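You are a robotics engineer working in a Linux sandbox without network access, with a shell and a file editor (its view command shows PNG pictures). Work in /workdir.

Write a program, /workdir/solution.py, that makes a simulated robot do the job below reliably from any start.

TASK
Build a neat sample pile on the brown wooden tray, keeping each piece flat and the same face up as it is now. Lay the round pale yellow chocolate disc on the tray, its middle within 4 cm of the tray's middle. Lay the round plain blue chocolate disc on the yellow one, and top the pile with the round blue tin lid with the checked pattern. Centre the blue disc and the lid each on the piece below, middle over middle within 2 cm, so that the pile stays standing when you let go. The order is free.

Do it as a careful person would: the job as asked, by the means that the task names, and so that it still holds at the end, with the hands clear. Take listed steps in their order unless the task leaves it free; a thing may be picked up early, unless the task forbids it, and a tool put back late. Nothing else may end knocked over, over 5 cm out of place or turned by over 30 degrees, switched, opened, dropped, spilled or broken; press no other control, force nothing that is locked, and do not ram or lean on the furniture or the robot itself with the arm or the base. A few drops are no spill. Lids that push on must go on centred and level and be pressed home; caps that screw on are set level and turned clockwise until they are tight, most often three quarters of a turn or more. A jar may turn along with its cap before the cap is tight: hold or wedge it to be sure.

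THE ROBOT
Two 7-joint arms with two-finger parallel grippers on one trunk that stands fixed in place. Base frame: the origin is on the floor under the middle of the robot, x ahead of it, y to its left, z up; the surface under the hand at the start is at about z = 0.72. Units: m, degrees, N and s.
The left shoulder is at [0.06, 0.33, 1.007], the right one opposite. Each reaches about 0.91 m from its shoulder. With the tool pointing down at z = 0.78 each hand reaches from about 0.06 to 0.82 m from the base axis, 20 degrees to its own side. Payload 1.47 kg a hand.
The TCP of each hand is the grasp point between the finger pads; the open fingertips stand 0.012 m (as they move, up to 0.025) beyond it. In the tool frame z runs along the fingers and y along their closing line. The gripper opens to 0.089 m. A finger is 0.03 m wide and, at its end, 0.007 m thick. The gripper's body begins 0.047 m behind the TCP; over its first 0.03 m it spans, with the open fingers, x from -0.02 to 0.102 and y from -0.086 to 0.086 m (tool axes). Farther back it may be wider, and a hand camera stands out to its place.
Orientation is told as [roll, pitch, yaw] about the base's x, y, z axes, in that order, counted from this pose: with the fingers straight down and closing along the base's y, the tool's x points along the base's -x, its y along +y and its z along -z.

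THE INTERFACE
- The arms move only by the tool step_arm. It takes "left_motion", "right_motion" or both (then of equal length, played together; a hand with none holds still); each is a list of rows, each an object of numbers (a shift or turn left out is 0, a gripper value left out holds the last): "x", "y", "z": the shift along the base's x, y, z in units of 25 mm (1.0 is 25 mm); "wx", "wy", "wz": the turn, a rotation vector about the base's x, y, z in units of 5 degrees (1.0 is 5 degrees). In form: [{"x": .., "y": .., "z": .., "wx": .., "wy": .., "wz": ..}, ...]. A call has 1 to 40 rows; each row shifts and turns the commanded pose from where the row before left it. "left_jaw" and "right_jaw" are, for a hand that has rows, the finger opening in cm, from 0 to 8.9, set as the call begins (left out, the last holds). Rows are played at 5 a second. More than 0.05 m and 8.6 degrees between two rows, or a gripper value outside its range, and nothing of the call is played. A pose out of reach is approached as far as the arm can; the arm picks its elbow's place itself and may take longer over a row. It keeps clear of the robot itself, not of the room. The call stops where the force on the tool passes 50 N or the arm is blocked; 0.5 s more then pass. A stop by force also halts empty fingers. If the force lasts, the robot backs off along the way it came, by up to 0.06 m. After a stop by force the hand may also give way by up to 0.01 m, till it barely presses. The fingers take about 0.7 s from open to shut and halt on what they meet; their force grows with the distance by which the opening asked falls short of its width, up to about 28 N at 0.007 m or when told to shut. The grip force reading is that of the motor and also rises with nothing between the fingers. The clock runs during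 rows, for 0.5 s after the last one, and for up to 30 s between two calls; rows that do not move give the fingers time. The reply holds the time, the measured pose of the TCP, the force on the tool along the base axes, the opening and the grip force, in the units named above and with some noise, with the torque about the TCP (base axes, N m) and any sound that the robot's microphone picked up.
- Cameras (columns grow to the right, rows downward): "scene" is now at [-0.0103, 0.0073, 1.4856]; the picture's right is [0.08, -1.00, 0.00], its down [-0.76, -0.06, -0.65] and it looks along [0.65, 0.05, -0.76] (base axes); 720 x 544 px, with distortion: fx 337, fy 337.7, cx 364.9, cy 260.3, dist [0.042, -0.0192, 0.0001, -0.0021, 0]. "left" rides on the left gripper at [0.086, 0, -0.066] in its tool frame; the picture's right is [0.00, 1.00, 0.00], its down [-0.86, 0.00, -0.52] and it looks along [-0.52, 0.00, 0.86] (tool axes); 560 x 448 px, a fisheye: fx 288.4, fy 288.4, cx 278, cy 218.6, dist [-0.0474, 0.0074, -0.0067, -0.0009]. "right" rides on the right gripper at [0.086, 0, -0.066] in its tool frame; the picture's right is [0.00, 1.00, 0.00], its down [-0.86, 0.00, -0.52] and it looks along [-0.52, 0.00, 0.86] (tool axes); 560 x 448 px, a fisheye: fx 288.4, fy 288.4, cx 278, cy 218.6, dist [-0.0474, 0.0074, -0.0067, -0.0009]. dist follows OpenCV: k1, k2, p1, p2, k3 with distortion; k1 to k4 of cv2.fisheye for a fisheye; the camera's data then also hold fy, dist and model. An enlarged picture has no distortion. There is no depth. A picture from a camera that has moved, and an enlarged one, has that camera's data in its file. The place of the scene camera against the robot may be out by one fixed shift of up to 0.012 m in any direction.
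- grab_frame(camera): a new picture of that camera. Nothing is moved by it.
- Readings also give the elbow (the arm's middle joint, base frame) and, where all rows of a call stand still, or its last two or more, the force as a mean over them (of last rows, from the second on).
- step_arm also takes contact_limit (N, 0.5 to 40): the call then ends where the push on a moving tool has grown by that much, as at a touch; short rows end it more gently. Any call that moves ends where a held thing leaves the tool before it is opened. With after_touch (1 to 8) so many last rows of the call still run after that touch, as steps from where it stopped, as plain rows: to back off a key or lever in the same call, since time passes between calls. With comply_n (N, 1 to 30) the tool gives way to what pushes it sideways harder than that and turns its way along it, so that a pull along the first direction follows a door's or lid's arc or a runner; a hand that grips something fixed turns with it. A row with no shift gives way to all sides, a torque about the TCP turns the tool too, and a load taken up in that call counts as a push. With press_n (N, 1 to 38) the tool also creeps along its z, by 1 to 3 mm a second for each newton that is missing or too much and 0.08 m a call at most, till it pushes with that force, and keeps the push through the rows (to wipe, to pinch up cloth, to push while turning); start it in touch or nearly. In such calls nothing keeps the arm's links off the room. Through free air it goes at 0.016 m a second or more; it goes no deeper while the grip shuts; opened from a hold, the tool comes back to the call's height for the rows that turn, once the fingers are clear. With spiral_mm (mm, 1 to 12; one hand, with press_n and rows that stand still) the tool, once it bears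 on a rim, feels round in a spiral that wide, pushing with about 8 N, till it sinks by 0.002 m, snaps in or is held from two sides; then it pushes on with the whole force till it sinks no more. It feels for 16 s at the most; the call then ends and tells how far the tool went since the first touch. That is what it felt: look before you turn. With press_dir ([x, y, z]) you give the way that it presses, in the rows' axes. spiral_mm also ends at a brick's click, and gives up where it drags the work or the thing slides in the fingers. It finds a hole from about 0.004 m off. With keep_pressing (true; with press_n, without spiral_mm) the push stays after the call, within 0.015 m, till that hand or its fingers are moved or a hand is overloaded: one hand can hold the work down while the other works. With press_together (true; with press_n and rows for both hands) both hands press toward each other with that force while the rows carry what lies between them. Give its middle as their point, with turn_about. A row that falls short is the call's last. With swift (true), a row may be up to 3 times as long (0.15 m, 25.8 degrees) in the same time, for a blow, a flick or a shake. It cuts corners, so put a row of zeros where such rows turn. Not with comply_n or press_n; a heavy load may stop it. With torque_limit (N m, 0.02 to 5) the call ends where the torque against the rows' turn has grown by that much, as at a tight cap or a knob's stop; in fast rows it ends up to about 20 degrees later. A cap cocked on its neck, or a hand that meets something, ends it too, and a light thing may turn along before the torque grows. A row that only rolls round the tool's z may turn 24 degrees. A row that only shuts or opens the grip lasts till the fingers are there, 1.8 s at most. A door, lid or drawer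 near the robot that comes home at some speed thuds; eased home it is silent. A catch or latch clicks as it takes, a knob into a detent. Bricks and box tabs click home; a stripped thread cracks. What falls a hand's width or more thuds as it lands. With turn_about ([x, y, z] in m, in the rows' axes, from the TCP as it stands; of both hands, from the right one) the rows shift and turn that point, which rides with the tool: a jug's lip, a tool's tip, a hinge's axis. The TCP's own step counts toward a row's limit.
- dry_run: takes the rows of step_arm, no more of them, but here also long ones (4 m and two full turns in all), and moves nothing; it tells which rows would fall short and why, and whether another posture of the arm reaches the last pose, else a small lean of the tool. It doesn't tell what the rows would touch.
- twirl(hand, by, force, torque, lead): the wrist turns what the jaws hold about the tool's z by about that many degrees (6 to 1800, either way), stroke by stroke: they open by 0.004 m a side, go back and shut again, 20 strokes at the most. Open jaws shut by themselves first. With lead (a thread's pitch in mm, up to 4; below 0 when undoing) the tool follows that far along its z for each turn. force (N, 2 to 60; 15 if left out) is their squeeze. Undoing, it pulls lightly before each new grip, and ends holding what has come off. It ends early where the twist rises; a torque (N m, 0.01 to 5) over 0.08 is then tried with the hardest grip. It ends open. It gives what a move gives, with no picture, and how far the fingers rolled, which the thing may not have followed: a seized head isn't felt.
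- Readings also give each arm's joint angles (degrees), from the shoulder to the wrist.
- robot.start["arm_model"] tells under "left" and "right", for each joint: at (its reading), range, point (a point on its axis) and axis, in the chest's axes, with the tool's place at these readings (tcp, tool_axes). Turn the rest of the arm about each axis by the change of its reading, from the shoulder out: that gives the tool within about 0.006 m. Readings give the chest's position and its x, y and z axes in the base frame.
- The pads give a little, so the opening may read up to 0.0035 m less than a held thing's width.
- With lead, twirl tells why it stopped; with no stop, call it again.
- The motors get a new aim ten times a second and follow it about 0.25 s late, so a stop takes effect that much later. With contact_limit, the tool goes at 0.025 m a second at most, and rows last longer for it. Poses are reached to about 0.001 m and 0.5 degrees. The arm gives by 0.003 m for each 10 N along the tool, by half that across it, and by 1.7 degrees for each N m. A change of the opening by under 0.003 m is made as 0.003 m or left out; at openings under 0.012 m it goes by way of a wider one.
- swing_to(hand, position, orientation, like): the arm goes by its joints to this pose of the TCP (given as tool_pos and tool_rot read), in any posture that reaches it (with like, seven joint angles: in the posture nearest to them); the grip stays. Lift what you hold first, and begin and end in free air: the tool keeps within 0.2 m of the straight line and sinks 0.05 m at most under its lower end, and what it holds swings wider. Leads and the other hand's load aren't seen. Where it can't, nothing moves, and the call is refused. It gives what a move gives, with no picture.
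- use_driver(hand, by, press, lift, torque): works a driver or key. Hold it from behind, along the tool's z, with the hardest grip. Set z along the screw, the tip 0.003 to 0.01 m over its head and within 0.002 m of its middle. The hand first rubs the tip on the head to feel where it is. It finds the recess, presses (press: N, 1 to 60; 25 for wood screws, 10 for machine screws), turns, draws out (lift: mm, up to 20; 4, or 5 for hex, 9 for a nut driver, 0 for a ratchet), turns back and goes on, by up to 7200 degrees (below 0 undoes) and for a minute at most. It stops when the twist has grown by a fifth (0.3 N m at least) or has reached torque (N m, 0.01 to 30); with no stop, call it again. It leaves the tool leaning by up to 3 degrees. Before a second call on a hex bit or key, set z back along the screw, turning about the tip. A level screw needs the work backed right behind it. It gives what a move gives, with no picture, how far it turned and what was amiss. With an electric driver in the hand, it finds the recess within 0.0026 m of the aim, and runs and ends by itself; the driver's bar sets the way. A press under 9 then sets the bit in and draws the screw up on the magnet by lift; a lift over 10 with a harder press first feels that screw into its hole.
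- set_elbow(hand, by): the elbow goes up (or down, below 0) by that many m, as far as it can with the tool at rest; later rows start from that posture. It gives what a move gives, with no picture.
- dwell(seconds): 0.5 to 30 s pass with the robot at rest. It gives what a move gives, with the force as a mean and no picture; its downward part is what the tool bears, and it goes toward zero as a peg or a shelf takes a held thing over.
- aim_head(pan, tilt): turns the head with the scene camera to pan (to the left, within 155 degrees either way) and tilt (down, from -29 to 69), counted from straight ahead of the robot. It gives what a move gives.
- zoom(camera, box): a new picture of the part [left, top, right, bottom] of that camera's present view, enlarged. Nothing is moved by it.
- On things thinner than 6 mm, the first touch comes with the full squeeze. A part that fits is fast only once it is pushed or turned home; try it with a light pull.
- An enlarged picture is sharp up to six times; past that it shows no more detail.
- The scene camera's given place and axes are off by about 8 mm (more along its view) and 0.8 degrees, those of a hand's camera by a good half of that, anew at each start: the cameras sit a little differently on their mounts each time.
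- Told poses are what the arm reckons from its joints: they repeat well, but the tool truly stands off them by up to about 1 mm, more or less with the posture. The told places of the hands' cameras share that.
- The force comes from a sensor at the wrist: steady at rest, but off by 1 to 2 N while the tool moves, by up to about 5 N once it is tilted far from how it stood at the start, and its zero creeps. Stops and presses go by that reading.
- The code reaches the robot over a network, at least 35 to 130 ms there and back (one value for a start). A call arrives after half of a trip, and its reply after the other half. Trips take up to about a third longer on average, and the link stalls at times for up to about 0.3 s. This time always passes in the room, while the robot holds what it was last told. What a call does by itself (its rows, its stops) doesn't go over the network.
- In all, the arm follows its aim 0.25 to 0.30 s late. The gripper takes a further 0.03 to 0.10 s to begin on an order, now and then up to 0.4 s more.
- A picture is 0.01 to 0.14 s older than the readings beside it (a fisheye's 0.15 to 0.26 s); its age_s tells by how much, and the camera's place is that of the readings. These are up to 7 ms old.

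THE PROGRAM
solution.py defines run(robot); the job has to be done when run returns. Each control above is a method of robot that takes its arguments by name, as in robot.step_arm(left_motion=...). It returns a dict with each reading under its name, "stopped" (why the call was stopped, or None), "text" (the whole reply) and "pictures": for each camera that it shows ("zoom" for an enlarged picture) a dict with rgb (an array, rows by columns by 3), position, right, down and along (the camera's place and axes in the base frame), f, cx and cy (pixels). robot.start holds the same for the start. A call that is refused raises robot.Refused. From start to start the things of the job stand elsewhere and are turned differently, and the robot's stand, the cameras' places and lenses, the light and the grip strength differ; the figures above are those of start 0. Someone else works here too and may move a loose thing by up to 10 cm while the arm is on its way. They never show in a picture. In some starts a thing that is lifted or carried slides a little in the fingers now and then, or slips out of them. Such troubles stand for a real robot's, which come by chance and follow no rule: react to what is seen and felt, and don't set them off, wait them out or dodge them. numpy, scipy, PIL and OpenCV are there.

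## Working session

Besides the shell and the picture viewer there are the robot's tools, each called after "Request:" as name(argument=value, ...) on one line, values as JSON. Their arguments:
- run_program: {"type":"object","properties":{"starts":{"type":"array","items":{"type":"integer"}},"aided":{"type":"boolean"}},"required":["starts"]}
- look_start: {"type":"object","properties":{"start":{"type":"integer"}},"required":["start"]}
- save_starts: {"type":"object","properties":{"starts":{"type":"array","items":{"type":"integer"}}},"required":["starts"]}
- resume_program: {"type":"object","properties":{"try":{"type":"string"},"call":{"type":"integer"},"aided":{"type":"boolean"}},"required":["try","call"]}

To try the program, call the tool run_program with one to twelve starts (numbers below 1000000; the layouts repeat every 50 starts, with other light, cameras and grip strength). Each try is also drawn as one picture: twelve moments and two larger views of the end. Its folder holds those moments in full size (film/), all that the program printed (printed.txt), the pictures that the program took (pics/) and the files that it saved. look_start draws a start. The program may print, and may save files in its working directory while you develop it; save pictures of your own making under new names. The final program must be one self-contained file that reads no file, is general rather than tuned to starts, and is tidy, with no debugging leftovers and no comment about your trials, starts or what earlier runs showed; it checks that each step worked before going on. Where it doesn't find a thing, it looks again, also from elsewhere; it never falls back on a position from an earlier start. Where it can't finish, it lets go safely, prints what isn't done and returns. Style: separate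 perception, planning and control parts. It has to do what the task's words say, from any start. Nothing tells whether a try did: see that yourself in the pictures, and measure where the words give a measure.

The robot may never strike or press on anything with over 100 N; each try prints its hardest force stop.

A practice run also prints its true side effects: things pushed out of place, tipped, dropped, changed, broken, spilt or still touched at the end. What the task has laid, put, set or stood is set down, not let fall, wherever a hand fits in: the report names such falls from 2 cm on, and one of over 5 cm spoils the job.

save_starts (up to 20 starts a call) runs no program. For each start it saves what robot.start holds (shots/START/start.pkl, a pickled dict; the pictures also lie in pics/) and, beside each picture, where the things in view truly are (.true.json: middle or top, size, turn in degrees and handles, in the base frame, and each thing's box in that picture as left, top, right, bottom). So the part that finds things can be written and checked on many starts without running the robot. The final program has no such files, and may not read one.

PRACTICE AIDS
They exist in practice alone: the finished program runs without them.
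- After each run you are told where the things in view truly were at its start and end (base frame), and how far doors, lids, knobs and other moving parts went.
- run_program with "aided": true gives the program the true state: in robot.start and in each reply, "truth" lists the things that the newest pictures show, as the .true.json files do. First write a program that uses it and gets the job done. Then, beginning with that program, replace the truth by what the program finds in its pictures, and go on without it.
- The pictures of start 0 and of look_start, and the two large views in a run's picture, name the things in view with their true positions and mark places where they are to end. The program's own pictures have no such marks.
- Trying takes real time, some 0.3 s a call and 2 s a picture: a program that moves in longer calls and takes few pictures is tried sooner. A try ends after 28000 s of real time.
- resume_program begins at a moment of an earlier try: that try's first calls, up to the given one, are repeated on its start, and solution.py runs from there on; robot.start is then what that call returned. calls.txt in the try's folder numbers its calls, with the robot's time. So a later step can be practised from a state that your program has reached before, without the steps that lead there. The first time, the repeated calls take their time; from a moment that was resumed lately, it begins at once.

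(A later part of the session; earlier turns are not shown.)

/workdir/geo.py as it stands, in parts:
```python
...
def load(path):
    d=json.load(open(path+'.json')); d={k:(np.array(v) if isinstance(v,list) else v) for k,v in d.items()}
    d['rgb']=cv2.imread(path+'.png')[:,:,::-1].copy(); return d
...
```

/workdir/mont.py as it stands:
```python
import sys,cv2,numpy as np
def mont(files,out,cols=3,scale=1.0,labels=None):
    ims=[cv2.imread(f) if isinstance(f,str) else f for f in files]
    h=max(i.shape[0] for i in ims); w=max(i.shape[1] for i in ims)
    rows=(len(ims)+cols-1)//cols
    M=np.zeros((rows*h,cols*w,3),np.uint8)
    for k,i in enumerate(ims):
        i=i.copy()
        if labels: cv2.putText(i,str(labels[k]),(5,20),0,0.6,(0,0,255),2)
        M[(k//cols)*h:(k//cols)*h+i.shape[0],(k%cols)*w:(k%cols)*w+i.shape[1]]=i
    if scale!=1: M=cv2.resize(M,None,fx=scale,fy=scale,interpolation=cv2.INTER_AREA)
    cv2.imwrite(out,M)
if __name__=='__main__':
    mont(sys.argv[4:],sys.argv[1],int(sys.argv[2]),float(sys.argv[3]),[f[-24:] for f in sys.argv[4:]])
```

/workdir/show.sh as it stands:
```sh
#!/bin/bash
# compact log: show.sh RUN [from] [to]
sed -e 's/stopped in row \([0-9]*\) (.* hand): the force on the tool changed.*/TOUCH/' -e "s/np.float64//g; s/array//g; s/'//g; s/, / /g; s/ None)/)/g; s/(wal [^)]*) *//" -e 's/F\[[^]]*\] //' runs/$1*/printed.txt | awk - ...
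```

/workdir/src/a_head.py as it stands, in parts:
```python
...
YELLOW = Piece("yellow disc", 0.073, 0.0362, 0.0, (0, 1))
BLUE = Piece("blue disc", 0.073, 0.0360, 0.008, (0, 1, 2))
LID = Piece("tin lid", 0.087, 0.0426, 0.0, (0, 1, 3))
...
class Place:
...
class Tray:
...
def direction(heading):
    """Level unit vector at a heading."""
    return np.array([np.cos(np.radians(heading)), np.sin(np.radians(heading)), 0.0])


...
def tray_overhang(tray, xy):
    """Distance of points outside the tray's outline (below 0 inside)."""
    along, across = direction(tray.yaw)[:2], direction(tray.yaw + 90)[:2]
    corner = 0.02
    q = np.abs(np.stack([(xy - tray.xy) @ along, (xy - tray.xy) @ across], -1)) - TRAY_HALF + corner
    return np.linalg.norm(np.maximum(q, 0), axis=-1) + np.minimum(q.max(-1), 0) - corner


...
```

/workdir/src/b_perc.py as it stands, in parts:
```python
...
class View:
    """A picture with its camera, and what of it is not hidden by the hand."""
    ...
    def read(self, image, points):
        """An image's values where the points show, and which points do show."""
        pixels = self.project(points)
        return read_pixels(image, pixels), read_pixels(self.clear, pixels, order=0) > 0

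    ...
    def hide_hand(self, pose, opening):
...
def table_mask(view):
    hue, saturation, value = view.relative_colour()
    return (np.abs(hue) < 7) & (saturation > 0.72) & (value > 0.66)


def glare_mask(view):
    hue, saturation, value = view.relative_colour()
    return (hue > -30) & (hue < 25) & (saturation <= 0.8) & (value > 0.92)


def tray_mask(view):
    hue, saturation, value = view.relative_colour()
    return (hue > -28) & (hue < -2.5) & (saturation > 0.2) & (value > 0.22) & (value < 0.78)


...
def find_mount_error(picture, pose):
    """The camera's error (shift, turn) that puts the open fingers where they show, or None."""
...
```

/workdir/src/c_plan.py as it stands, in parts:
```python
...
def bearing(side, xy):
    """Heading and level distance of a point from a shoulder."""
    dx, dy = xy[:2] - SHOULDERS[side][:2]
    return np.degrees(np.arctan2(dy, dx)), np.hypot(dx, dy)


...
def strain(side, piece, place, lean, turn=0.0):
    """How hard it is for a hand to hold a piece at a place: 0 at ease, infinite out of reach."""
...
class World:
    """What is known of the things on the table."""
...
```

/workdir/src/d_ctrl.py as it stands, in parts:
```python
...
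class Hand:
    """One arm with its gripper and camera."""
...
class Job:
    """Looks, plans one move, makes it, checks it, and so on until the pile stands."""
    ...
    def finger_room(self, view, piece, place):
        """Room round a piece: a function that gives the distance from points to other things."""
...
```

```bash
cd /workdir && ls runs && ./show.sh 005_start12 5 34 190; echo; grep -n "setback\|plan_" runs/005_*/printed.txt | cut -c1-170
```

```text
003_start0
004_start0
005_start1
005_start12
005_start17
005_start6
6 PIC scene (cho [0.437 -0.148 0.725] 0) (cho [0.527 0.316 0.725] 0) (tin [0.467 0.172 0.725] 0)
    find_tray Tray(xy=([0.748 0.156]) yaw=(175.0) doubt=(0.006000000000000005))
    find_rim (yellow disc ([ 0.4576 -0.153   0.7303]))
    find_rim (blue disc ([0.5509 0.317  0.7299]))
    find_rim (tin lid ([0.485  0.1712 0.7302]))
7 t18.5 l [inspect_tray travel] [0.4964 0.2197 1.0499] [-0.3 10.2 166.0] op 0.0887 0.0 j[-19 -16 29 120 9 63 -7] 
8 t21.5 l [inspect_tray travel] [0.6981 0.1688 0.8988] [0.1 30.1 165.8] op 0.0887 0.1 j[-8 26 23 108 -25 18 17] 
9 PIC left (cho [0.437 -0.148 0.725] 0) (cho [0.527 0.316 0.725] 0) (tin [0.467 0.172 0.725] 0)
    find_mount_error [-0.0034 -0.0046 -0.0044  0.0004  0.003  -0.0016]
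    find_tray Tray(xy=([0.714 0.156]) yaw=(173.0) doubt=(0.0028284271247461927))
    find_rim (yellow disc)
    find_rim (blue disc)
    find_rim (tin lid)
    plan_move (yellow disc Move(side=left lean=0 goal=Place(xy=([0.714 0.156]) level=1) onto_pile=True))
10 t26.7 l [locate travel] [0.3464 -0.0175 1.0505] [-0.2 9.9 129.3] op 0.0887 0.0 j[-4 -21 47 119 18 66 -14] 
11 t29.5 l [locate travel] [0.4365 -0.1276 0.8457] [0.4 0.0 129.5] op 0.0887 0.0 j[14 39 44 94 -31 59 18] 
12 PIC left (cho [0.437 -0.148 0.725] 0) (cho [0.527 0.316 0.725] 0) (tin [0.467 0.172 0.725] 0)
    find_rim (yellow disc ([ 0.4377 -0.1486  0.7306]))
    plan_move (yellow disc Move(side=left lean=0 goal=Place(xy=([0.714 0.156]) level=1) onto_pile=True))
    plan_heading 20
13 t31.9 l [take travel] [0.401 -0.1257 0.8133] [-0.3 0.0 148.1] op 0.0887 0.0 j[17 37 42 102 -31 52 41] 
14 PIC left (cho [0.437 -0.148 0.725] 0) (cho [0.527 0.316 0.725] 0) (tin [0.467 0.172 0.725] 0)
    find_rim (yellow disc ([ 0.4371 -0.1485  0.7302]))
15 t35.4 l [take straddle] [0.4373 -0.1484 0.7496] [0.2 0.1 148.6] op 0.0887 0.0 j[23 49 35 91 -35 50 40] 
16 t37.0 l [take straddle set_jaw] [0.4373 -0.1484 0.7496] [0.2 0.1 148.6] op 0.0828 0.1 j[23 49 35 91 -35 50 40] 
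17 t41.2 l [take straddle feel_down] [0.4376 -0.1484 0.7347] [0.1 0.0 148.1] op 0.0832 0.3 j[24 51 34 90 -35 49 40] TOUCH
18 t43.2 l [take straddle] [0.4369 -0.1486 0.7398] [0.2 0.1 148.1] op 0.0828 0.1 j[23 50 35 90 -35 49 40] 
19 PIC left (cho [0.437 -0.148 0.725] 0) (cho [0.527 0.316 0.725] 0) (tin [0.467 0.172 0.725] 0)
    find_rim (yellow disc ([ 0.4372 -0.1487  0.7299]))
20 t45.4 l [take grip set_jaw] [0.437 -0.1491 0.7407] [0.0 0.0 148.3] op 0.072 24.9 j[24 50 35 90 -35 50 40] 
21 t48.2 l [take] [0.4367 -0.1484 0.7716] [0.0 0.0 148.3] op 0.072 25.1 j[23 47 36 91 -33 52 39] 
22 t54.0 l [line_up carry] [0.6322 0.1774 0.7715] [0.1 0.0 165.3] op 0.072 24.9 j[-11 42 31 96 -27 48 17] 
23 PIC left (cho [0.632 0.177 0.756] 0) (cho [0.527 0.316 0.725] 0) (tin [0.467 0.172 0.725] 0)
    find_rim (yellow disc ([0.6323 0.1774 0.7607]))
    find_tray Tray(xy=([0.694 0.156]) yaw=(173.0) doubt=(0.018000000000000023))
24 t56.2 l [line_up carry] [0.631 0.173 0.7725] [0.1 0.0 164.8] op 0.072 24.6 j[-10 42 31 96 -27 48 17] 
25 PIC left (cho [0.63 0.173 0.757] 0) (cho [0.527 0.316 0.725] 0) (tin [0.467 0.172 0.725] 0)
    find_rim (yellow disc ([0.6364 0.1714 0.7651]))
    find_tray Tray(xy=([0.692 0.156]) yaw=(173.0) doubt=(0.014142135623730963))
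26 t58.6 l [deliver carry] [0.6887 0.1573 0.77] [-0.4 -0.1 164.3] op 0.072 24.6 j[-4 53 28 76 -27 57 14] 
27 PIC left (cho [0.688 0.158 0.754] 0) (cho [0.527 0.316 0.725] 0) (tin [0.467 0.172 0.725] 0)
    find_rim (yellow disc ([0.6892 0.1579 0.7597]))
    find_tray Tray(xy=([0.71  0.154]) yaw=(174.0) doubt=(0.0028284271247461927))
28 t61.0 l [deliver lower] [0.6936 0.1561 0.7615] [-0.4 -0.1 164.3] op 0.072 24.6 j[-3 55 28 74 -28 57 14] 
29 t64.4 l [deliver lower feel_down] [0.6948 0.1558 0.7498] [-0.4 -0.1 164.3] op 0.072 25.2 j[-3 56 27 74 -28 56 14] TOUCH
30 t65.6 l [deliver lower check_load] [0.6937 0.1559 0.7499] [-0.4 -0.1 164.3] op 0.072 25.0 j[-3 56 27 74 -28 56 14] 
31 t67.5 l [leave release set_jaw] [0.6937 0.1559 0.7499] [-0.4 -0.1 164.3] op 0.0887 0.1 j[-3 56 27 74 -28 56 14] 
32 t69.9 l [leave] [0.6944 0.156 0.7617] [-0.4 -0.1 164.3] op 0.0887 0.0 j[-3 55 28 74 -27 57 13] 
33 t71.7 l [leave] [0.6944 0.1561 0.7817] [-0.4 -0.1 164.3] op 0.0887 0.1 j[-3 53 28 74 -26 59 13] 
34 t74.1 l [locate travel] [0.6611 0.1646 0.8554] [0.1 0.0 164.8] op 0.0887 0.0 j[-8 40 31 84 -22 61 13] 

runs/005_start1/printed.txt:18:    plan_move ('yellow disc', Move(side='right', lean=15, goal=Place(xy=array([ 0.786, -0.096]), level=1), onto_pile=True))
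runs/005_start1/printed.txt:23:    plan_move ('yellow disc', Move(side='right', lean=0, goal=Place(xy=array([ 0.5 , -0.21]), level=0), onto_pile=False))
runs/005_start1/printed.txt:24:    plan_heading 0
runs/005_start1/printed.txt:48:    plan_move ('yellow disc', Move(side='right', lean=15, goal=Place(xy=array([ 0.786, -0.096]), level=1), onto_pile=True))
runs/005_start1/printed.txt:52:    plan_move ('yellow disc', Move(side='right', lean=15, goal=Place(xy=array([ 0.786, -0.096]), level=1), onto_pile=True))
runs/005_start1/printed.txt:53:    plan_heading 0
runs/005_start1/printed.txt:91:    plan_move ('blue disc', Move(side='left', lean=40, goal=Place(xy=array([ 0.7766, -0.0986]), level=2), onto_pile=True))
runs/005_start1/printed.txt:98:    plan_move ('blue disc', Move(side='left', lean=40, goal=Place(xy=array([ 0.7766, -0.0986]), level=2), onto_pile=True))
runs/005_start1/printed.txt:99:    plan_heading 0
runs/005_start1/printed.txt:136:    plan_move ('tin lid', Move(side='right', lean=15, goal=Place(xy=array([ 0.7753, -0.0987]), level=3), onto_pile=True))
runs/005_start1/printed.txt:141:    plan_move ('tin lid', Move(side='right', lean=15, goal=Place(xy=array([ 0.7753, -0.0987]), level=3), onto_pile=True))
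runs/005_start1/printed.txt:142:    plan_heading 0
runs/005_start12/printed.txt:18:    plan_move ('yellow disc', Move(side='left', lean=0, goal=Place(xy=array([0.714, 0.156]), level=1), onto_pile=True))
runs/005_start12/printed.txt:23:    plan_move ('yellow disc', Move(side='left', lean=0, goal=Place(xy=array([0.714, 0.156]), level=1), onto_pile=True))
runs/005_start12/printed.txt:24:    plan_heading 20
runs/005_start12/printed.txt:63:    plan_move ('blue disc', Move(side='left', lean=0, goal=Place(xy=array([0.6935, 0.1566]), level=2), onto_pile=True))
runs/005_start12/printed.txt:68:    plan_move ('blue disc', Move(side='left', lean=0, goal=Place(xy=array([0.6935, 0.1566]), level=2), onto_pile=True))
runs/005_start12/printed.txt:69:    plan_heading 0
runs/005_start12/printed.txt:104:    plan_move ('tin lid', Move(side='left', lean=0, goal=Place(xy=array([0.6947, 0.1559]), level=3), onto_pile=True))
runs/005_start12/printed.txt:109:    plan_move ('tin lid', Move(side='left', lean=0, goal=Place(xy=array([0.6947, 0.1559]), level=3), onto_pile=True))
runs/005_start12/printed.txt:110:    plan_heading 0
runs/005_start17/printed.txt:18:    plan_move ('yellow disc', Move(side='right', lean=40, goal=Place(xy=array([ 0.8619, -0.0978]), level=1), onto_pile=True))
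runs/005_start17/printed.txt:23:    plan_move ('yellow disc', Move(side='right', lean=40, goal=Place(xy=array([ 0.8619, -0.0978]), level=1), onto_pile=True))
runs/005_start17/printed.txt:24:    plan_heading 0
runs/005_start17/printed.txt:59:    plan_move ('blue disc', Move(side='left', lean=20, goal=Place(xy=array([0.68, 0.09]), level=0), onto_pile=False))
runs/005_start17/printed.txt:66:    plan_move ('blue disc', Move(side='left', lean=10, goal=Place(xy=array([0.68, 0.12]), level=0), onto_pile=False))
runs/005_start17/printed.txt:67:    plan_heading 0
runs/005_start17/printed.txt:79:    plan_heading -20
runs/005_start17/printed.txt:83:setback: the blue disc is out of the left hand's reach
runs/005_start17/printed.txt:97:    plan_move ('blue disc', Move(side='left', lean=40, goal=Place(xy=array([0.68, 0.09]), level=0), onto_pile=False))
runs/005_start17/printed.txt:103:    plan_move ('blue disc', Move(side='left', lean=25, goal=Place(xy=array([0.68, 0.09]), level=0), onto_pile=False))
runs/005_start17/printed.txt:104:    plan_heading 0
runs/005_start17/printed.txt:113:    plan_heading -20
runs/005_start17/printed.txt:137:    plan_move ('blue disc', Move(side='right', lean=40, goal=Place(xy=array([ 0.8613, -0.099 ]), level=2), onto_pile=True))
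runs/005_start17/printed.txt:143:    plan_move ('blue disc', Move(side='right', lean=40, goal=Place(xy=array([ 0.8613, -0.099 ]), level=2), onto_pile=True))
runs/005_start17/printed.txt:144:    plan_heading 0
runs/005_start17/printed.txt:179:    plan_move ('tin lid', Move(side='right', lean=40, goal=Place(xy=array([ 0.8621, -0.0998]), level=3), onto_pile=True))
runs/005_start17/printed.txt:184:    plan_move ('tin lid', Move(side='right', lean=40, goal=Place(xy=array([ 0.8621, -0.0998]), level=3), onto_pile=True))
runs/005_start17/printed.txt:185:    plan_heading -10
runs/005_start6/printed.txt:18:    plan_move ('yellow disc', Move(side='left', lean=40, goal=Place(xy=array([0.8579, 0.0822]), level=1), onto_pile=True))
runs/005_start6/printed.txt:23:    plan_move ('yellow disc', Move(side='left', lean=40, goal=Place(xy=array([0.8579, 0.0822]), level=1), onto_pile=True))
runs/005_start6/printed.txt:24:    plan_heading 0
runs/005_start6/printed.txt:59:    plan_move ('blue disc', Move(side='left', lean=40, goal=Place(xy=array([0.8577, 0.0822]), level=2), onto_pile=True))
runs/005_start6/printed.txt:64:    plan_move ('blue disc', Move(side='left', lean=40, goal=Place(xy=array([0.8577, 0.0822]), level=2), onto_pile=True))
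runs/005_start6/printed.txt:65:    plan_heading 0
runs/005_start6/printed.txt:69:    plan_heading 0
runs/005_start6/printed.txt:73:    plan_heading 0
runs/005_start6/printed.txt:108:    plan_move ('tin lid', Move(side='left', lean=40, goal=Place(xy=array([0.8568, 0.0838]), level=3), onto_pile=True))
runs/005_start6/printed.txt:113:    plan_move ('tin lid', Move(side='left', lean=40, goal=Place(xy=array([0.8568, 0.0838]), level=3), onto_pile=True))
runs/005_start6/printed.txt:114:    plan_heading -30
runs/005_start6/printed.txt:127:setback: the tin lid slipped out of the left hand
runs/005_start6/printed.txt:144:    plan_move ('tin lid', Move(side='left', lean=40, goal=Place(xy=array([0.8572, 0.0831]), level=3), onto_pile=True))
runs/005_start6/printed.txt:149:    plan_move ('tin lid', Move(side='left', lean=40, goal=Place(xy=array([0.8572, 0.0831]), level=3), onto_pile=True))
runs/005_start6/printed.txt:150:    plan_heading 0
```

```bash
cd /workdir && ./show.sh 005_start6 38 88 175 | grep -v "find_rim ([a-z ]*)$"; echo; ./show.sh 005_start17 38 66 175 | grep -v "find_rim ([a-z ]*)$"
```

```text
38 PIC left (cho [0.858 0.083 0.734] 0) (cho [0.652 0.344 0.725] 0) (tin [0.52 0.124 0.725] 0)
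    find_rim (blue disc ([0.6513 0.3434 0.7301]))
    plan_move (blue disc Move(side=left lean=40 goal=Place(xy=([0.8577 0.0822]) level=2) onto_pile=True))
    plan_heading 0
39 t88.2 l [take travel] [0.5957 0.3425 0.7754] [-0.2 40.1 -178.9] op 0.0888 0.1 j[-21 30 25 140 21 -32 -25] 
40 PIC left (cho [0.858 0.083 0.734] 0) (cho [0.662 0.431 0.725] 0) (tin [0.52 0.124 0.725] 0)
    find_rim (blue disc ([0.6592 0.4075 0.7295]))
    plan_heading 0
41 t90.5 l [take travel] [0.6039 0.4006 0.7761] [-0.2 40.1 -172.7] op 0.0888 0.1 j[-24 31 22 138 21 -30 -24] 
42 PIC left (cho [0.858 0.083 0.734] 0) (cho [0.662 0.431 0.725] 0) (tin [0.52 0.124 0.725] 0)
    find_rim (blue disc ([0.6616 0.43   0.7305]))
    plan_heading 0
43 t92.7 l [take travel] [0.6063 0.4208 0.7753] [-0.1 40.1 -170.4] op 0.0888 0.0 j[-25 31 21 137 21 -29 -23] 
44 PIC left (cho [0.858 0.083 0.734] 0) (cho [0.662 0.431 0.725] 0) (tin [0.52 0.124 0.725] 0)
    find_rim (blue disc ([0.6621 0.43   0.7301]))
45 t96.1 l [take straddle] [0.6604 0.4298 0.7559] [0.3 39.9 -170.6] op 0.0888 0.1 j[-21 39 17 124 21 -25 -25] 
46 t97.7 l [take straddle set_jaw] [0.6603 0.4298 0.7559] [0.3 39.9 -170.6] op 0.0828 0.0 j[-21 39 17 124 21 -25 -25] 
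47 t101.8 l [take straddle feel_down] [0.6607 0.4301 0.7419] [0.2 39.9 -170.6] op 0.0828 0.1 j[-21 42 17 123 20 -26 -25] TOUCH
48 t103.8 l [take straddle] [0.6602 0.4293 0.7451] [-0.1 39.9 -170.5] op 0.0828 0.1 j[-20 41 16 123 21 -26 -25] 
49 PIC left (cho [0.858 0.083 0.734] 0) (cho [0.662 0.431 0.725] 0) (tin [0.52 0.124 0.725] 0)
    find_rim (blue disc ([0.662  0.4305 0.7305]))
50 t105.7 l [take grip set_jaw] [0.6603 0.4294 0.7455] [-0.1 39.9 -170.5] op 0.0712 23.8 j[-20 41 16 123 21 -26 -25] 
51 t108.5 l [take] [0.6605 0.4291 0.7771] [-0.1 39.9 -170.5] op 0.0712 23.3 j[-18 35 15 125 23 -22 -25] 
52 t114.0 l [line_up carry] [0.7746 0.1081 0.7807] [0.1 40.2 163.1] op 0.0712 22.9 j[22 52 -2 89 26 -2 -22] 
53 PIC left (cho [0.858 0.083 0.734] 0) (cho [0.777 0.108 0.76] 0) (tin [0.52 0.124 0.725] 0)
    find_rim (blue disc ([0.7772 0.1075 0.7655]))
    find_rim (yellow disc ([0.8575 0.0821 0.7402]))
54 t117.0 l [deliver carry] [0.8547 0.0821 0.7829] [0.0 39.9 162.5] op 0.0712 23.8 j[23 70 -10 55 22 15 -13] 
55 PIC left (cho [0.858 0.083 0.734] 0) (cho [0.857 0.082 0.762] 0) (tin [0.52 0.124 0.725] 0)
    find_rim (blue disc ([0.857  0.0816 0.7679]))
56 t119.1 l [deliver lower] [0.8555 0.0833 0.777] [0.1 39.9 162.6] op 0.0712 23.3 j[23 71 -10 54 22 15 -13] 
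57 t122.6 l [deliver lower feel_down] [0.8554 0.0827 0.7654] [0.0 39.9 162.5] op 0.0712 23.5 j[23 72 -10 53 22 14 -13] TOUCH
58 t123.8 l [deliver lower check_load] [0.8555 0.0831 0.7654] [0.0 39.9 162.5] op 0.0712 23.5 j[23 72 -10 53 22 14 -13] 
59 t125.5 l [leave release set_jaw] [0.8555 0.0831 0.7654] [0.0 39.9 162.5] op 0.0888 0.0 j[23 72 -10 53 22 14 -13] 
60 t127.9 l [leave] [0.8555 0.0831 0.7772] [0.0 39.9 162.5] op 0.0888 0.0 j[23 71 -10 54 22 15 -13] 
61 t129.7 l [leave] [0.8551 0.0829 0.7972] [0.0 39.9 162.5] op 0.0888 0.0 j[23 68 -10 56 21 16 -12] 
62 t132.0 l [locate travel] [0.7971 0.1015 0.8295] [0.0 39.9 162.5] op 0.0888 0.0 j[24 50 -7 84 23 6 -18] 
63 PIC left (cho [0.858 0.083 0.734] 0) (cho [0.858 0.084 0.745] 0) (tin [0.52 0.124 0.725] 0)
    find_rim (blue disc ([0.8568 0.0833 0.7528]))
64 t134.5 l [inspect_tray travel] [0.8298 0.0905 0.8983] [0.0 30.2 162.9] op 0.0888 0.1 j[25 56 -15 56 17 38 -7] 
65 PIC left (cho [0.858 0.083 0.734] 0) (cho [0.858 0.084 0.745] 0) (tin [0.52 0.124 0.725] 0)
    find_tray Tray(xy=([0.878 0.078]) yaw=(0.0) doubt=(0.0))
    find_rim (blue disc ([0.8568 0.0838 0.7532]))
    plan_move (tin lid Move(side=left lean=40 goal=Place(xy=([0.8568 0.0838]) level=3) onto_pile=True))
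66 t139.2 l [locate travel] [0.4738 0.1513 1.0504] [-0.2 9.9 156.6] op 0.0888 0.0 j[43 -14 -18 120 -5 63 4] 
67 t142.2 l [locate travel] [0.4727 0.1507 0.8104] [0.2 40.1 156.4] op 0.0888 0.0 j[-1 14 27 160 10 -33 -11] 
68 PIC left (cho [0.858 0.083 0.734] 0) (cho [0.858 0.084 0.745] 0) (tin [0.52 0.124 0.725] 0)
    find_rim (tin lid ([0.5194 0.1234 0.7308]))
    plan_move (tin lid Move(side=left lean=40 goal=Place(xy=([0.8568 0.0838]) level=3) onto_pile=True))
    plan_heading -30
69 t145.2 l [take travel] [0.4877 0.1683 0.7758] [-0.3 39.6 126.0] op 0.0888 0.0 j[-37 31 35 148 -52 -21 -10] 
70 PIC left (cho [0.858 0.083 0.734] 0) (cho [0.858 0.084 0.745] 0) (tin [0.52 0.124 0.725] 0)
    find_rim (tin lid ([0.519  0.1229 0.7301]))
71 t148.0 l [take straddle] [0.5028 0.145 0.7537] [0.1 40.0 125.8] op 0.0888 0.0 j[-27 36 30 143 -44 -24 -14] 
72 t152.0 l [take straddle feel_down] [0.5028 0.145 0.7394] [0.0 40.0 125.7] op 0.0888 0.1 j[-24 38 27 143 -42 -26 -17] TOUCH
73 t155.7 l [take straddle] [0.5197 0.1219 0.741] [0.1 40.0 125.8] op 0.0888 0.1 j[-20 39 27 139 -39 -24 -16] 
74 PIC left (cho [0.858 0.083 0.734] 0) (cho [0.858 0.084 0.745] 0) (tin [0.52 0.123 0.725] 0)
    find_rim (tin lid ([0.5192 0.1227 0.7301]))
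75 t157.6 l [take grip set_jaw] [0.5197 0.1216 0.7411] [0.0 40.1 125.7] op 0.0859 27.0 j[-20 39 27 139 -39 -24 -16] 
76 t160.4 l [take] [0.5198 0.1212 0.7731] [0.1 40.0 125.7] op 0.0859 25.7 j[-27 34 34 140 -43 -19 -11] 
77 t162.4 l [line_up carry] [0.5819 0.118 0.7755] [-0.1 40.0 135.1] op 0.076 0.1 j[-16 36 27 132 -31 -18 -9] stopped in row 7 (left hand): the held thing left the tool; the co
78 t163.7 l [carry check_load] [0.5819 0.1181 0.7755] [-0.1 40.0 135.1] op 0.076 0.0 j[-16 36 27 132 -31 -18 -9] 
setback: the tin lid slipped out of the left hand
79 t165.3 l [let_go release set_jaw] [0.5818 0.1181 0.7754] [-0.1 40.0 135.1] op 0.0888 0.1 j[-16 36 27 132 -31 -18 -9] 
80 t168.9 l [recover let_go] [0.5817 0.1183 0.825] [-0.1 40.0 135.0] op 0.0888 0.0 j[-27 30 39 133 -35 -11 -5] 
81 t175.6 l [park travel] [0.3183 0.6981 1.0504] [-0.2 9.9 -125.2] op 0.0888 0.1 j[-150 43 117 117 -43 79 33] 
82 t178.8 l [survey park travel swing_to_ring] [0.3183 0.6983 1.0505] [0.1 9.8 -125.1] op 0.0888 0.0 j[-54 -13 0 120 0 63 0] 
84 PIC scene (cho [0.858 0.083 0.734] 0) (cho [0.858 0.084 0.745] 0) (tin [0.536 0.125 0.725] 0)
    find_tray Tray(xy=([0.892 0.08 ]) yaw=(0.0) doubt=(0.0020000000000000018))
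    find_rim (blue disc ([0.8968 0.0942 0.73  ]))
    find_rim (tin lid ([0.5474 0.1268 0.7301]))
85 t186.0 l [inspect_tray travel] [0.4914 0.2011 1.0493] [-0.1 10.0 163.3] op 0.0888 0.2 j[-18 -16 31 120 9 63 -7] 
86 t189.6 l [inspect_tray travel] [0.8433 0.0947 0.8985] [0.1 30.0 163.3] op 0.0888 0.0 j[6 61 22 48 -26 43 10] 
87 PIC left (cho [0.858 0.083 0.734] 0) (cho [0.858 0.084 0.745] 0) (tin [0.536 0.125 0.725] 0)
    find_tray Tray(xy=([0.878 0.076]) yaw=(0.0) doubt=(5.204170427930421e-18))
    find_rim (blue disc ([0.8572 0.0831 0.7538]))
    plan_move (tin lid Move(side=left lean=40 goal=Place(xy=([0.8572 0.0831]) level=3) onto_pile=True))
88 t194.2 l [locate travel] [0.4752 0.157 1.0508] [-0.1 10.3 157.7] op 0.0888 0.0 j[-16 -17 34 120 11 64 -8] 

38 t90.4 l [locate travel] [0.7519 0.1783 0.8292] [0.1 20.3 167.7] op 0.0888 0.1 j[-5 45 23 85 -26 33 15] 
39 PIC left (cho [0.861 -0.099 0.734] 0) (cho [0.776 0.176 0.725] 0) (tin [0.533 -0.031 0.725] 0)
    find_mount_error [-0.0025  0.0043 -0.0062 -0.003  -0.0028 -0.007 ]
    find_rim (blue disc ([0.7766 0.1747 0.7295]))
    plan_move (blue disc Move(side=left lean=10 goal=Place(xy=([0.68 0.12]) level=0) onto_pile=False))
    plan_heading 0
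40 t93.6 l [take travel] [0.721 0.1859 0.8047] [0.2 9.9 167.7] op 0.0888 0.0 j[-5 46 24 83 -23 45 13] 
41 PIC left (cho [0.861 -0.099 0.734] 0) (cho [0.776 0.176 0.725] 0) (tin [0.533 -0.031 0.725] 0)
    find_rim (blue disc ([0.776  0.1751 0.7297]))
42 t97.2 l [take straddle] [0.7811 0.1744 0.7518] [-0.4 10.1 167.6] op 0.0888 0.1 j[1 65 20 56 -24 51 10] 
43 t98.9 l [take straddle set_jaw] [0.7811 0.1744 0.7518] [-0.4 10.1 167.6] op 0.0828 0.0 j[1 65 20 56 -24 51 10] 
44 t103.0 l [take straddle feel_down] [0.7813 0.1744 0.7372] [0.1 10.2 167.7] op 0.0828 0.1 j[1 67 20 56 -23 50 9] TOUCH
45 t105.0 l [take straddle] [0.7807 0.1747 0.7413] [0.2 9.7 168.2] op 0.0828 0.1 j[1 67 20 55 -23 51 10] 
46 PIC left (cho [0.861 -0.099 0.734] 0) (cho [0.822 0.091 0.725] 0) (tin [0.533 -0.031 0.725] 0)
47 t106.8 l [take release set_jaw] [0.7807 0.1747 0.7412] [0.2 9.7 168.2] op 0.0888 0.0 j[1 67 20 55 -23 51 10] 
48 t108.6 l [take] [0.7802 0.1745 0.7717] [0.2 9.7 168.2] op 0.0888 0.1 j[1 63 21 56 -22 53 9] 
    plan_heading -20
49 t110.8 l [take travel] [0.7282 0.2055 0.8045] [-0.3 10.0 147.7] op 0.0888 0.0 j[-11 48 28 81 -23 46 -10] 
50 PIC left (cho [0.861 -0.099 0.734] 0) (cho [0.822 0.091 0.725] 0) (tin [0.533 -0.031 0.725] 0)
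    find_rim (blue disc ([0.8225 0.0885 0.7294]))
setback: the blue disc is out of the left hands reach
51 t117.5 l [park travel] [0.3177 0.6989 1.0497] [0.4 10.1 -125.2] op 0.0888 0.0 j[-59 -13 3 120 1 63 -1] 
53 PIC scene (cho [0.861 -0.099 0.734] 0) (cho [0.822 0.091 0.725] 0) (tin [0.533 -0.031 0.725] 0)
    find_tray Tray(xy=([ 0.926 -0.108]) yaw=(92.0) doubt=(0.004472135954999584))
    find_rim (yellow disc ([ 0.9091 -0.1137  0.7303]))
    find_rim (blue disc ([0.8584 0.0771 0.7298]))
    find_rim (tin lid ([ 0.558  -0.0412  0.73  ]))
54 t124.4 r [inspect_tray travel] [0.4959 -0.2178 1.0496] [-0.2 9.9 -165.5] op 0.0888 0.0 j[-5 -14 17 120 5 63 -4] 
55 t127.6 r [inspect_tray travel] [0.8665 -0.1245 0.9024] [0.3 29.5 -165.6] op 0.0888 0.1 j[11 73 14 22 -15 54 3]  right hand out of reach approached as far as the arm can: ro
56 PIC right (cho [0.861 -0.099 0.734] 0) (cho [0.822 0.091 0.725] 0) (tin [0.533 -0.031 0.725] 0)
    find_tray Tray(xy=([ 0.882 -0.092]) yaw=(90.0) doubt=(0.0040000000000000036))
    find_rim (yellow disc ([ 0.8613 -0.099   0.7366]))
    plan_move (blue disc Move(side=left lean=40 goal=Place(xy=([0.68 0.09]) level=0) onto_pile=False))
57 t136.3 r [park travel] [0.3172 -0.698 1.0496] [-0.4 10.1 124.8] op 0.0888 0.1 j[-36 -14 -16 120 -4 63 3] 
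58 t141.8 l [locate travel] [0.4897 0.1941 1.0501] [-0.3 10.0 162.4] op 0.0888 0.0 j[-23 -17 36 119 12 64 -9] 
59 t145.6 l [locate travel] [0.7986 0.0956 0.81] [0.1 40.0 162.5] op 0.0888 0.0 j[4 54 14 80 -43 8 31] 
60 PIC left (cho [0.861 -0.099 0.734] 0) (cho [0.822 0.091 0.725] 0) (tin [0.533 -0.031 0.725] 0)
    find_rim (blue disc ([0.8222 0.0892 0.7296]))
    plan_move (blue disc Move(side=left lean=25 goal=Place(xy=([0.68 0.09]) level=0) onto_pile=False))
    plan_heading 0
61 t148.8 l [take travel] [0.7743 0.1044 0.7887] [0.2 24.8 162.6] op 0.0888 0.1 j[0 56 24 75 -35 29 20] 
62 PIC left (cho [0.861 -0.099 0.734] 0) (cho [0.822 0.091 0.725] 0) (tin [0.533 -0.031 0.725] 0)
    find_rim (blue disc ([0.8221 0.0896 0.7299]))
63 t152.1 l [take straddle] [0.8254 0.0889 0.7544] [0.0 25.2 162.5] op 0.0888 0.0 j[6 73 24 47 -32 37 12] 
64 t153.7 l [take straddle set_jaw] [0.8254 0.0889 0.7545] [0.0 25.2 162.5] op 0.0828 0.0 j[6 73 24 47 -32 37 12] 
65 t156.2 l [take straddle feel_down] [0.8255 0.0898 0.7479] [0.1 25.1 162.5] op 0.0828 0.1 j[6 74 23 47 -32 37 12] TOUCH
66 t157.8 l [take release set_jaw] [0.826 0.089 0.7486] [0.1 25.2 162.5] op 0.0888 0.1 j[6 74 23 47 -32 37 12] 
```

```bash
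cd /workdir && mkdir -p tmp && ls runs/005_start12/pics | grep png | head -12; python3 mont.py tmp/m.png 2 1 runs/005_start12/pics/*_left.png >/dev/null 2>&1; ls runs/005_start12
```

```text
000_left.png
000_right.png
000_scene.png
008_scene.png
012_left.png
016_left.png
019_left.png
026_left.png
032_left.png
034_left.png
036_left.png
047_left.png
calls.txt
film
film.png
log.pkl
pics
printed.txt
solution.py
```

```bash
cd /workdir && grep -n "grab" runs/005_start12/calls.txt | head -10; ls runs/005_start12/pics | grep left.png | tr '\n' ' '; ls runs/005_start17/pics | grep left.png | tr '\n' ' '; cat geo.py | head -30
```

```text
6:6 13.0 s grab_frame
9:9 21.6 s grab_frame
12:12 29.6 s grab_frame
14:14 32.0 s grab_frame
19:19 43.2 s grab_frame
23:23 54.1 s grab_frame
25:25 56.2 s grab_frame
27:27 58.7 s grab_frame
35:35 74.2 s grab_frame
37:37 77.0 s grab_frame
000_left.png 012_left.png 016_left.png 019_left.png 026_left.png 032_left.png 034_left.png 036_left.png 047_left.png 049_left.png 053_left.png 055_left.png 062_left.png 067_left.png 070_left.png 080_left.png 082_left.png 086_left.png 088_left.png 094_left.png 099_left.png 101_left.png 111_left.png 113_left.png 000_left.png 052_left.png 054_left.png 061_left.png 066_left.png 080_left.png 082_left.png 091_left.png 097_left.png 101_left.png 111_left.png import numpy as np, cv2, json, pickle
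from scipy.spatial.transform import Rotation as Rot
R0=np.diag([-1.,1,-1])
def rmat(rpy): return Rot.from_euler('xyz',rpy,degrees=True).as_matrix()@R0
def load(path):
    d=json.load(open(path+'.json')); d={k:(np.array(v) if isinstance(v,list) else v) for k,v in d.items()}
    d['rgb']=cv2.imread(path+'.png')[:,:,::-1].copy(); return d
def lens(p,c):
    x,y,z=c[...,0],c[...,1],c[...,2]; k=p.get('dist')
    if p.get('model')=='fisheye':
        r=np.maximum(np.hypot(x,y),1e-9); t=np.arctan2(r,z); t2=t*t
        s=t*(1+t2*(k[0]+t2*(k[1]+t2*(k[2]+t2*k[3]))))/r; a,b=x*s,y*s
    else:
        a,b=x/z,y/z
        if k is not None:
            r2=a*a+b*b; s=1+r2*(k[0]+r2*(k[1]+r2*k[4]))
            a,b=a*s+2*k[2]*a*b+k[3]*(r2+2*a*a),b*s+k[2]*(r2+2*b*b)+2*k[3]*a*b
    return np.stack([p['f']*a+p['cx'],p.get('fy',p['f'])*b+p['cy']],-1)
def axes(p): return np.array([p['right'],p['down'],p['along']])
def proj(p,P): return lens(p,(np.asarray(P)-p['position'])@axes(p).T)
```

```bash
cd /workdir && cat > replay.py <<'E'
import glob,pickle,os,numpy as np,cv2
from geo import load
exec(''.join(open(f'/workdir/src/{n}.py').read() for n in('a_head','b_perc','c_plan','d_ctrl')))
np.set_printoptions(suppress=True,precision=4,linewidth=200)
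class R: pass
def frames(run):
    d=glob.glob(f'/workdir/runs/{run}')[0]
    log=pickle.load(open(d+'/log.pkl','rb')); pics=sorted(p[:-4] for p in glob.glob(d+'/pics/*.png') if '/000_' not in p)
    assert len(log)==len(pics),(len(log),len(pics))
    err={}
    for (n,cam,rd,tr),p in zip(log,pics):
        f=R(); f.n,f.cam,f.truth,f.path=n,cam,tr or [],p; f.pic=load(p)
        if cam!='scene':
            r=R(); r.start=rd; h=Hand(r,cam); f.pose,f.opening=h.pose,h.opening
            if err.get(cam) is None and h.opening>0.0885: err[cam]=find_mount_error(f.pic,h.pose)
            f.err=err.get(cam)
        def view(f=f):
            if f.cam=='scene': return View(f.pic)
            v=View(f.pic) if f.err is None else View(f.pic,f.err); v.hide_hand(f.pose,f.opening); return v
        f.view=view
        yield f
def frame(run,n): return next(f for f in frames(run) if f.n==n)
def true_tray(f):
    for t in f.truth:
        if t['name'].startswith('wal') and 'top' in t: return Tray(np.array(t['top'][:2]),t['yaw']+90)
E
python3 - <<'E'
from replay import *
ims=[]
for n in (9,23,27):
    f=frame('005_start12',n); v=f.view()
    ev=np.dstack([table_mask(v),tray_mask(v),glare_mask(v)]).astype(np.uint8)*255*v.clear[...,None]
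    ims.append(np.vstack([f.pic['rgb'],ev]))
cv2.imwrite('tmp/m.png',np.hstack(ims)[:,:,::-1])
E
```

```text
(no output)
```

View /workdir/tmp/m.png

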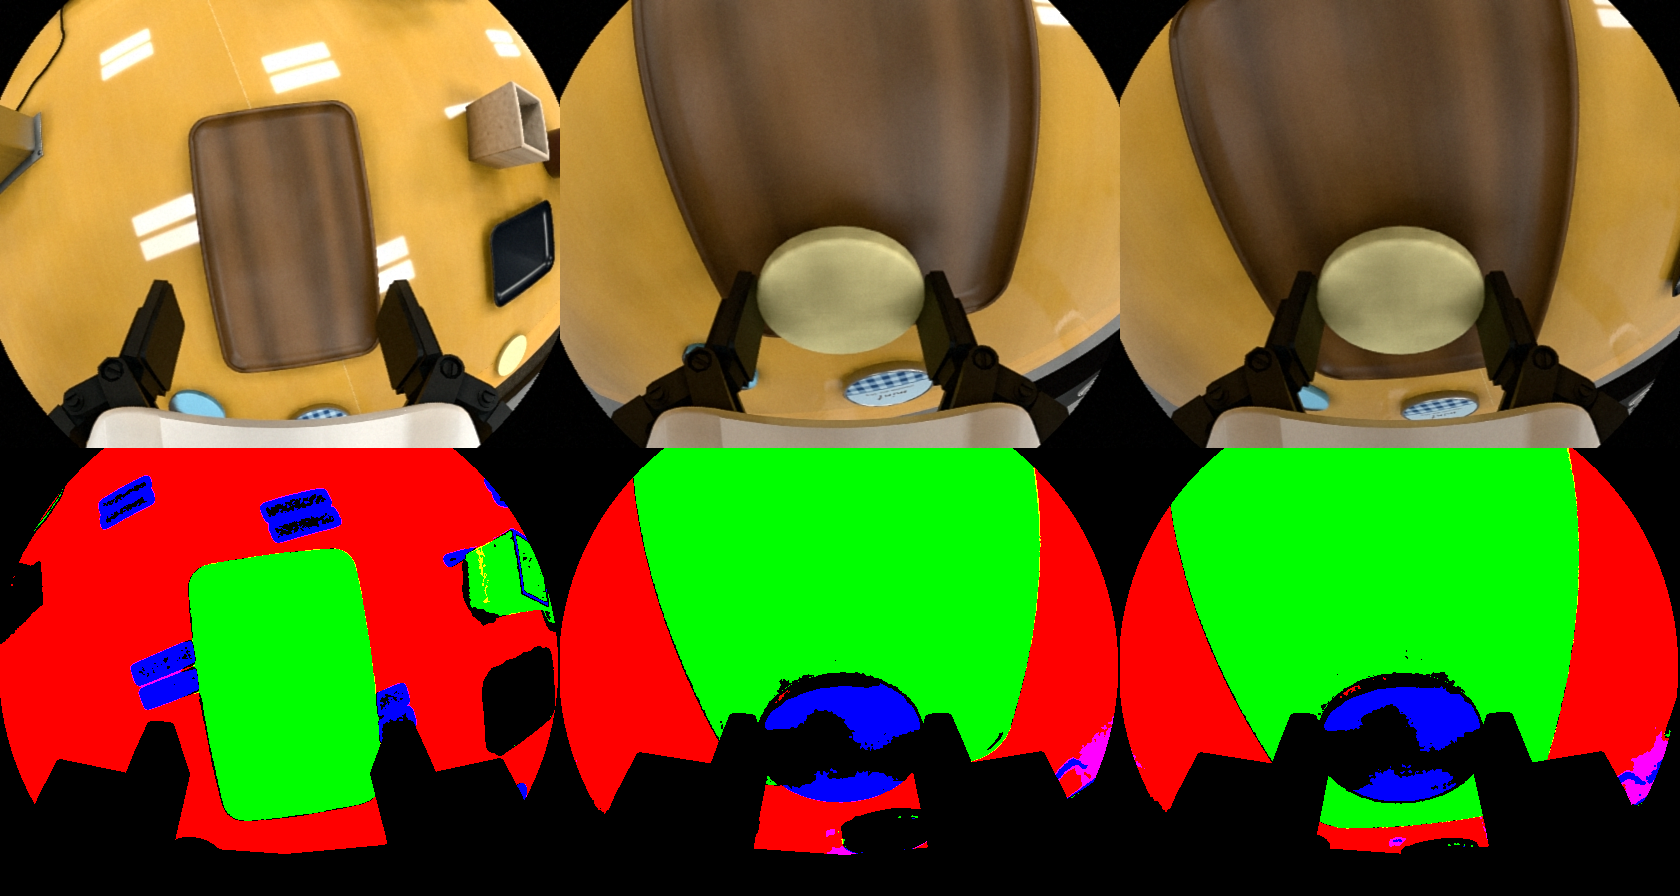

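```bash
cd /workdir && python3 - <<'E'
from replay import *
f=frame('005_start17',60); v=f.view()
job=Job.__new__(Job); job.world=World(); job.world.tray=Tray(np.array([0.882,-0.092]),90.)
pl=Place(np.array([0.8222,0.0892])); job.world.places={BLUE:pl}
room=job.finger_room(v,BLUE,pl); fp=room.__self__
im=cv2.resize((fp.taken*255).astype(np.uint8)[::-1,::-1],(448,448),interpolation=cv2.INTER_NEAREST)
cv2.imwrite('tmp/m.png',np.hstack([f.pic['rgb'][:,:,::-1],np.dstack([im]*3)]))
st=bearing('left',pl.xy)[0]
for turn in range(-40,41,10):
    footprint = [(along, across * s) for s in (1, -1) for across in (0.047, 0.056) for along in np.linspace(-0.02, 0.02, 5)]
    fr=np.array([direction(st + turn)[:2], direction(st + turn + 90)[:2]])
    print(turn,room(pl.xy+footprint@fr).min(),tray_overhang(job.world.tray,pl.xy+footprint@fr).min(),strain('left',BLUE,pl,25,turn))
E
./show.sh 005_start17 66 76 175
```

```text
-40 0.01626669830299473 0.013810028358515258 inf
-30 0.007758596983513895 0.005368750738483974 inf
-20 0.0 -0.003790129130493789 8.754257116751596
-10 0.0 -0.012128661588361444 4.636707582735045
0 0.0 -0.013223533446962005 3.2623300717156134
10 0.0 -0.011938585542520697 4.6367075827349336
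20 0.0 -0.009894304534454376 8.754257116751706
30 0.0 -0.012457141624318999 inf
40 0.0 -0.013192601184921965 inf
66 t157.8 l [take release set_jaw] [0.826 0.089 0.7486] [0.1 25.2 162.5] op 0.0888 0.1 j[6 74 23 47 -32 37 12] 
67 t159.7 l [take] [0.8256 0.0886 0.7785] [0.0 25.1 162.5] op 0.0888 0.1 j[6 70 24 49 -31 39 12] 
    plan_heading -20
68 t161.9 l [take travel] [0.7828 0.1203 0.7889] [-0.1 25.1 142.4] op 0.0888 0.0 j[-8 61 35 72 -31 32 -9] 
69 PIC left (cho [0.861 -0.1 0.734] 0) (cho [0.822 0.091 0.725] 0) (tin [0.533 -0.031 0.725] 0)
    find_rim (blue disc ([0.8217 0.0891 0.7297]))
70 t165.3 l [take straddle] [0.8234 0.0873 0.754] [-0.1 25.1 142.4] op 0.0888 0.2 j[2 77 33 44 -29 41 -14] 
71 t166.9 l [take straddle set_jaw] [0.8234 0.0873 0.754] [-0.1 25.1 142.4] op 0.0828 0.1 j[2 77 33 44 -29 41 -14] 
72 t170.1 l [take straddle feel_down] [0.8236 0.088 0.7444] [0.0 25.1 142.4] op 0.0828 0.6 j[2 78 33 43 -29 41 -15] TOUCH
73 t172.2 l [take straddle] [0.8239 0.0868 0.7492] [0.2 24.7 142.5] op 0.0828 0.0 j[3 78 33 41 -28 42 -15] 
74 PIC left (cho [0.861 -0.1 0.734] 0) (cho [0.822 0.091 0.725] 0) (tin [0.533 -0.031 0.725] 0)
    find_rim (blue disc ([0.8218 0.0896 0.729 ]))
75 t173.9 l [take grip set_jaw] [0.824 0.087 0.7501] [0.2 24.7 142.5] op 0.0711 23.5 j[3 78 33 41 -28 42 -15] 
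76 t176.8 l [take] [0.8241 0.0864 0.7811] [0.2 24.7 142.5] op 0.0711 24.0 j[2 74 33 43 -28 44 -14] 
```

View /workdir/tmp/m.png

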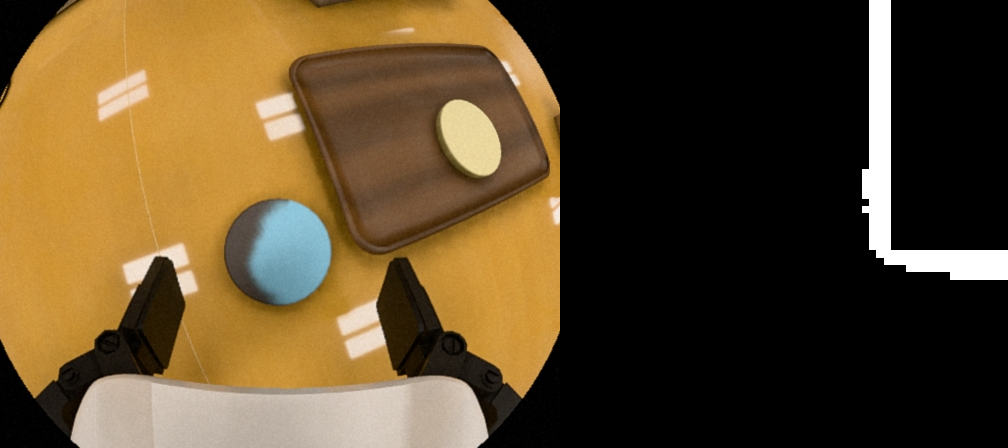

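```bash
cd /workdir && python3 - <<'E'
from replay import *
rows=[]
for run,n,piece,xy,tray in(('005_start6',68,LID,(0.5194,0.1234),(0.878,0.078,0)),('005_start12',12,YELLOW,(0.4377,-0.1486),(0.714,0.156,173))):
    f=frame(run,n); v=f.view()
    job=Job.__new__(Job); job.world=World(); job.world.tray=Tray(np.array(tray[:2]),tray[2])
    pl=Place(np.array(xy)); job.world.places={piece:pl}
    room=job.finger_room(v,piece,pl); fp=room.__self__
    im=cv2.resize((fp.taken*255).astype(np.uint8)[::-1,::-1],(448,448),interpolation=cv2.INTER_NEAREST)
    ev=np.dstack([table_mask(v),tray_mask(v),glare_mask(v)]).astype(np.uint8)*255*v.clear[...,None]
    rows.append(np.hstack([f.pic['rgb'][:,:,::-1],ev[:,:,::-1],np.dstack([im]*3)]))
cv2.imwrite('tmp/m.png',cv2.resize(np.vstack(rows),None,fx=0.75,fy=0.75))
E
```

```text
(no output)
```

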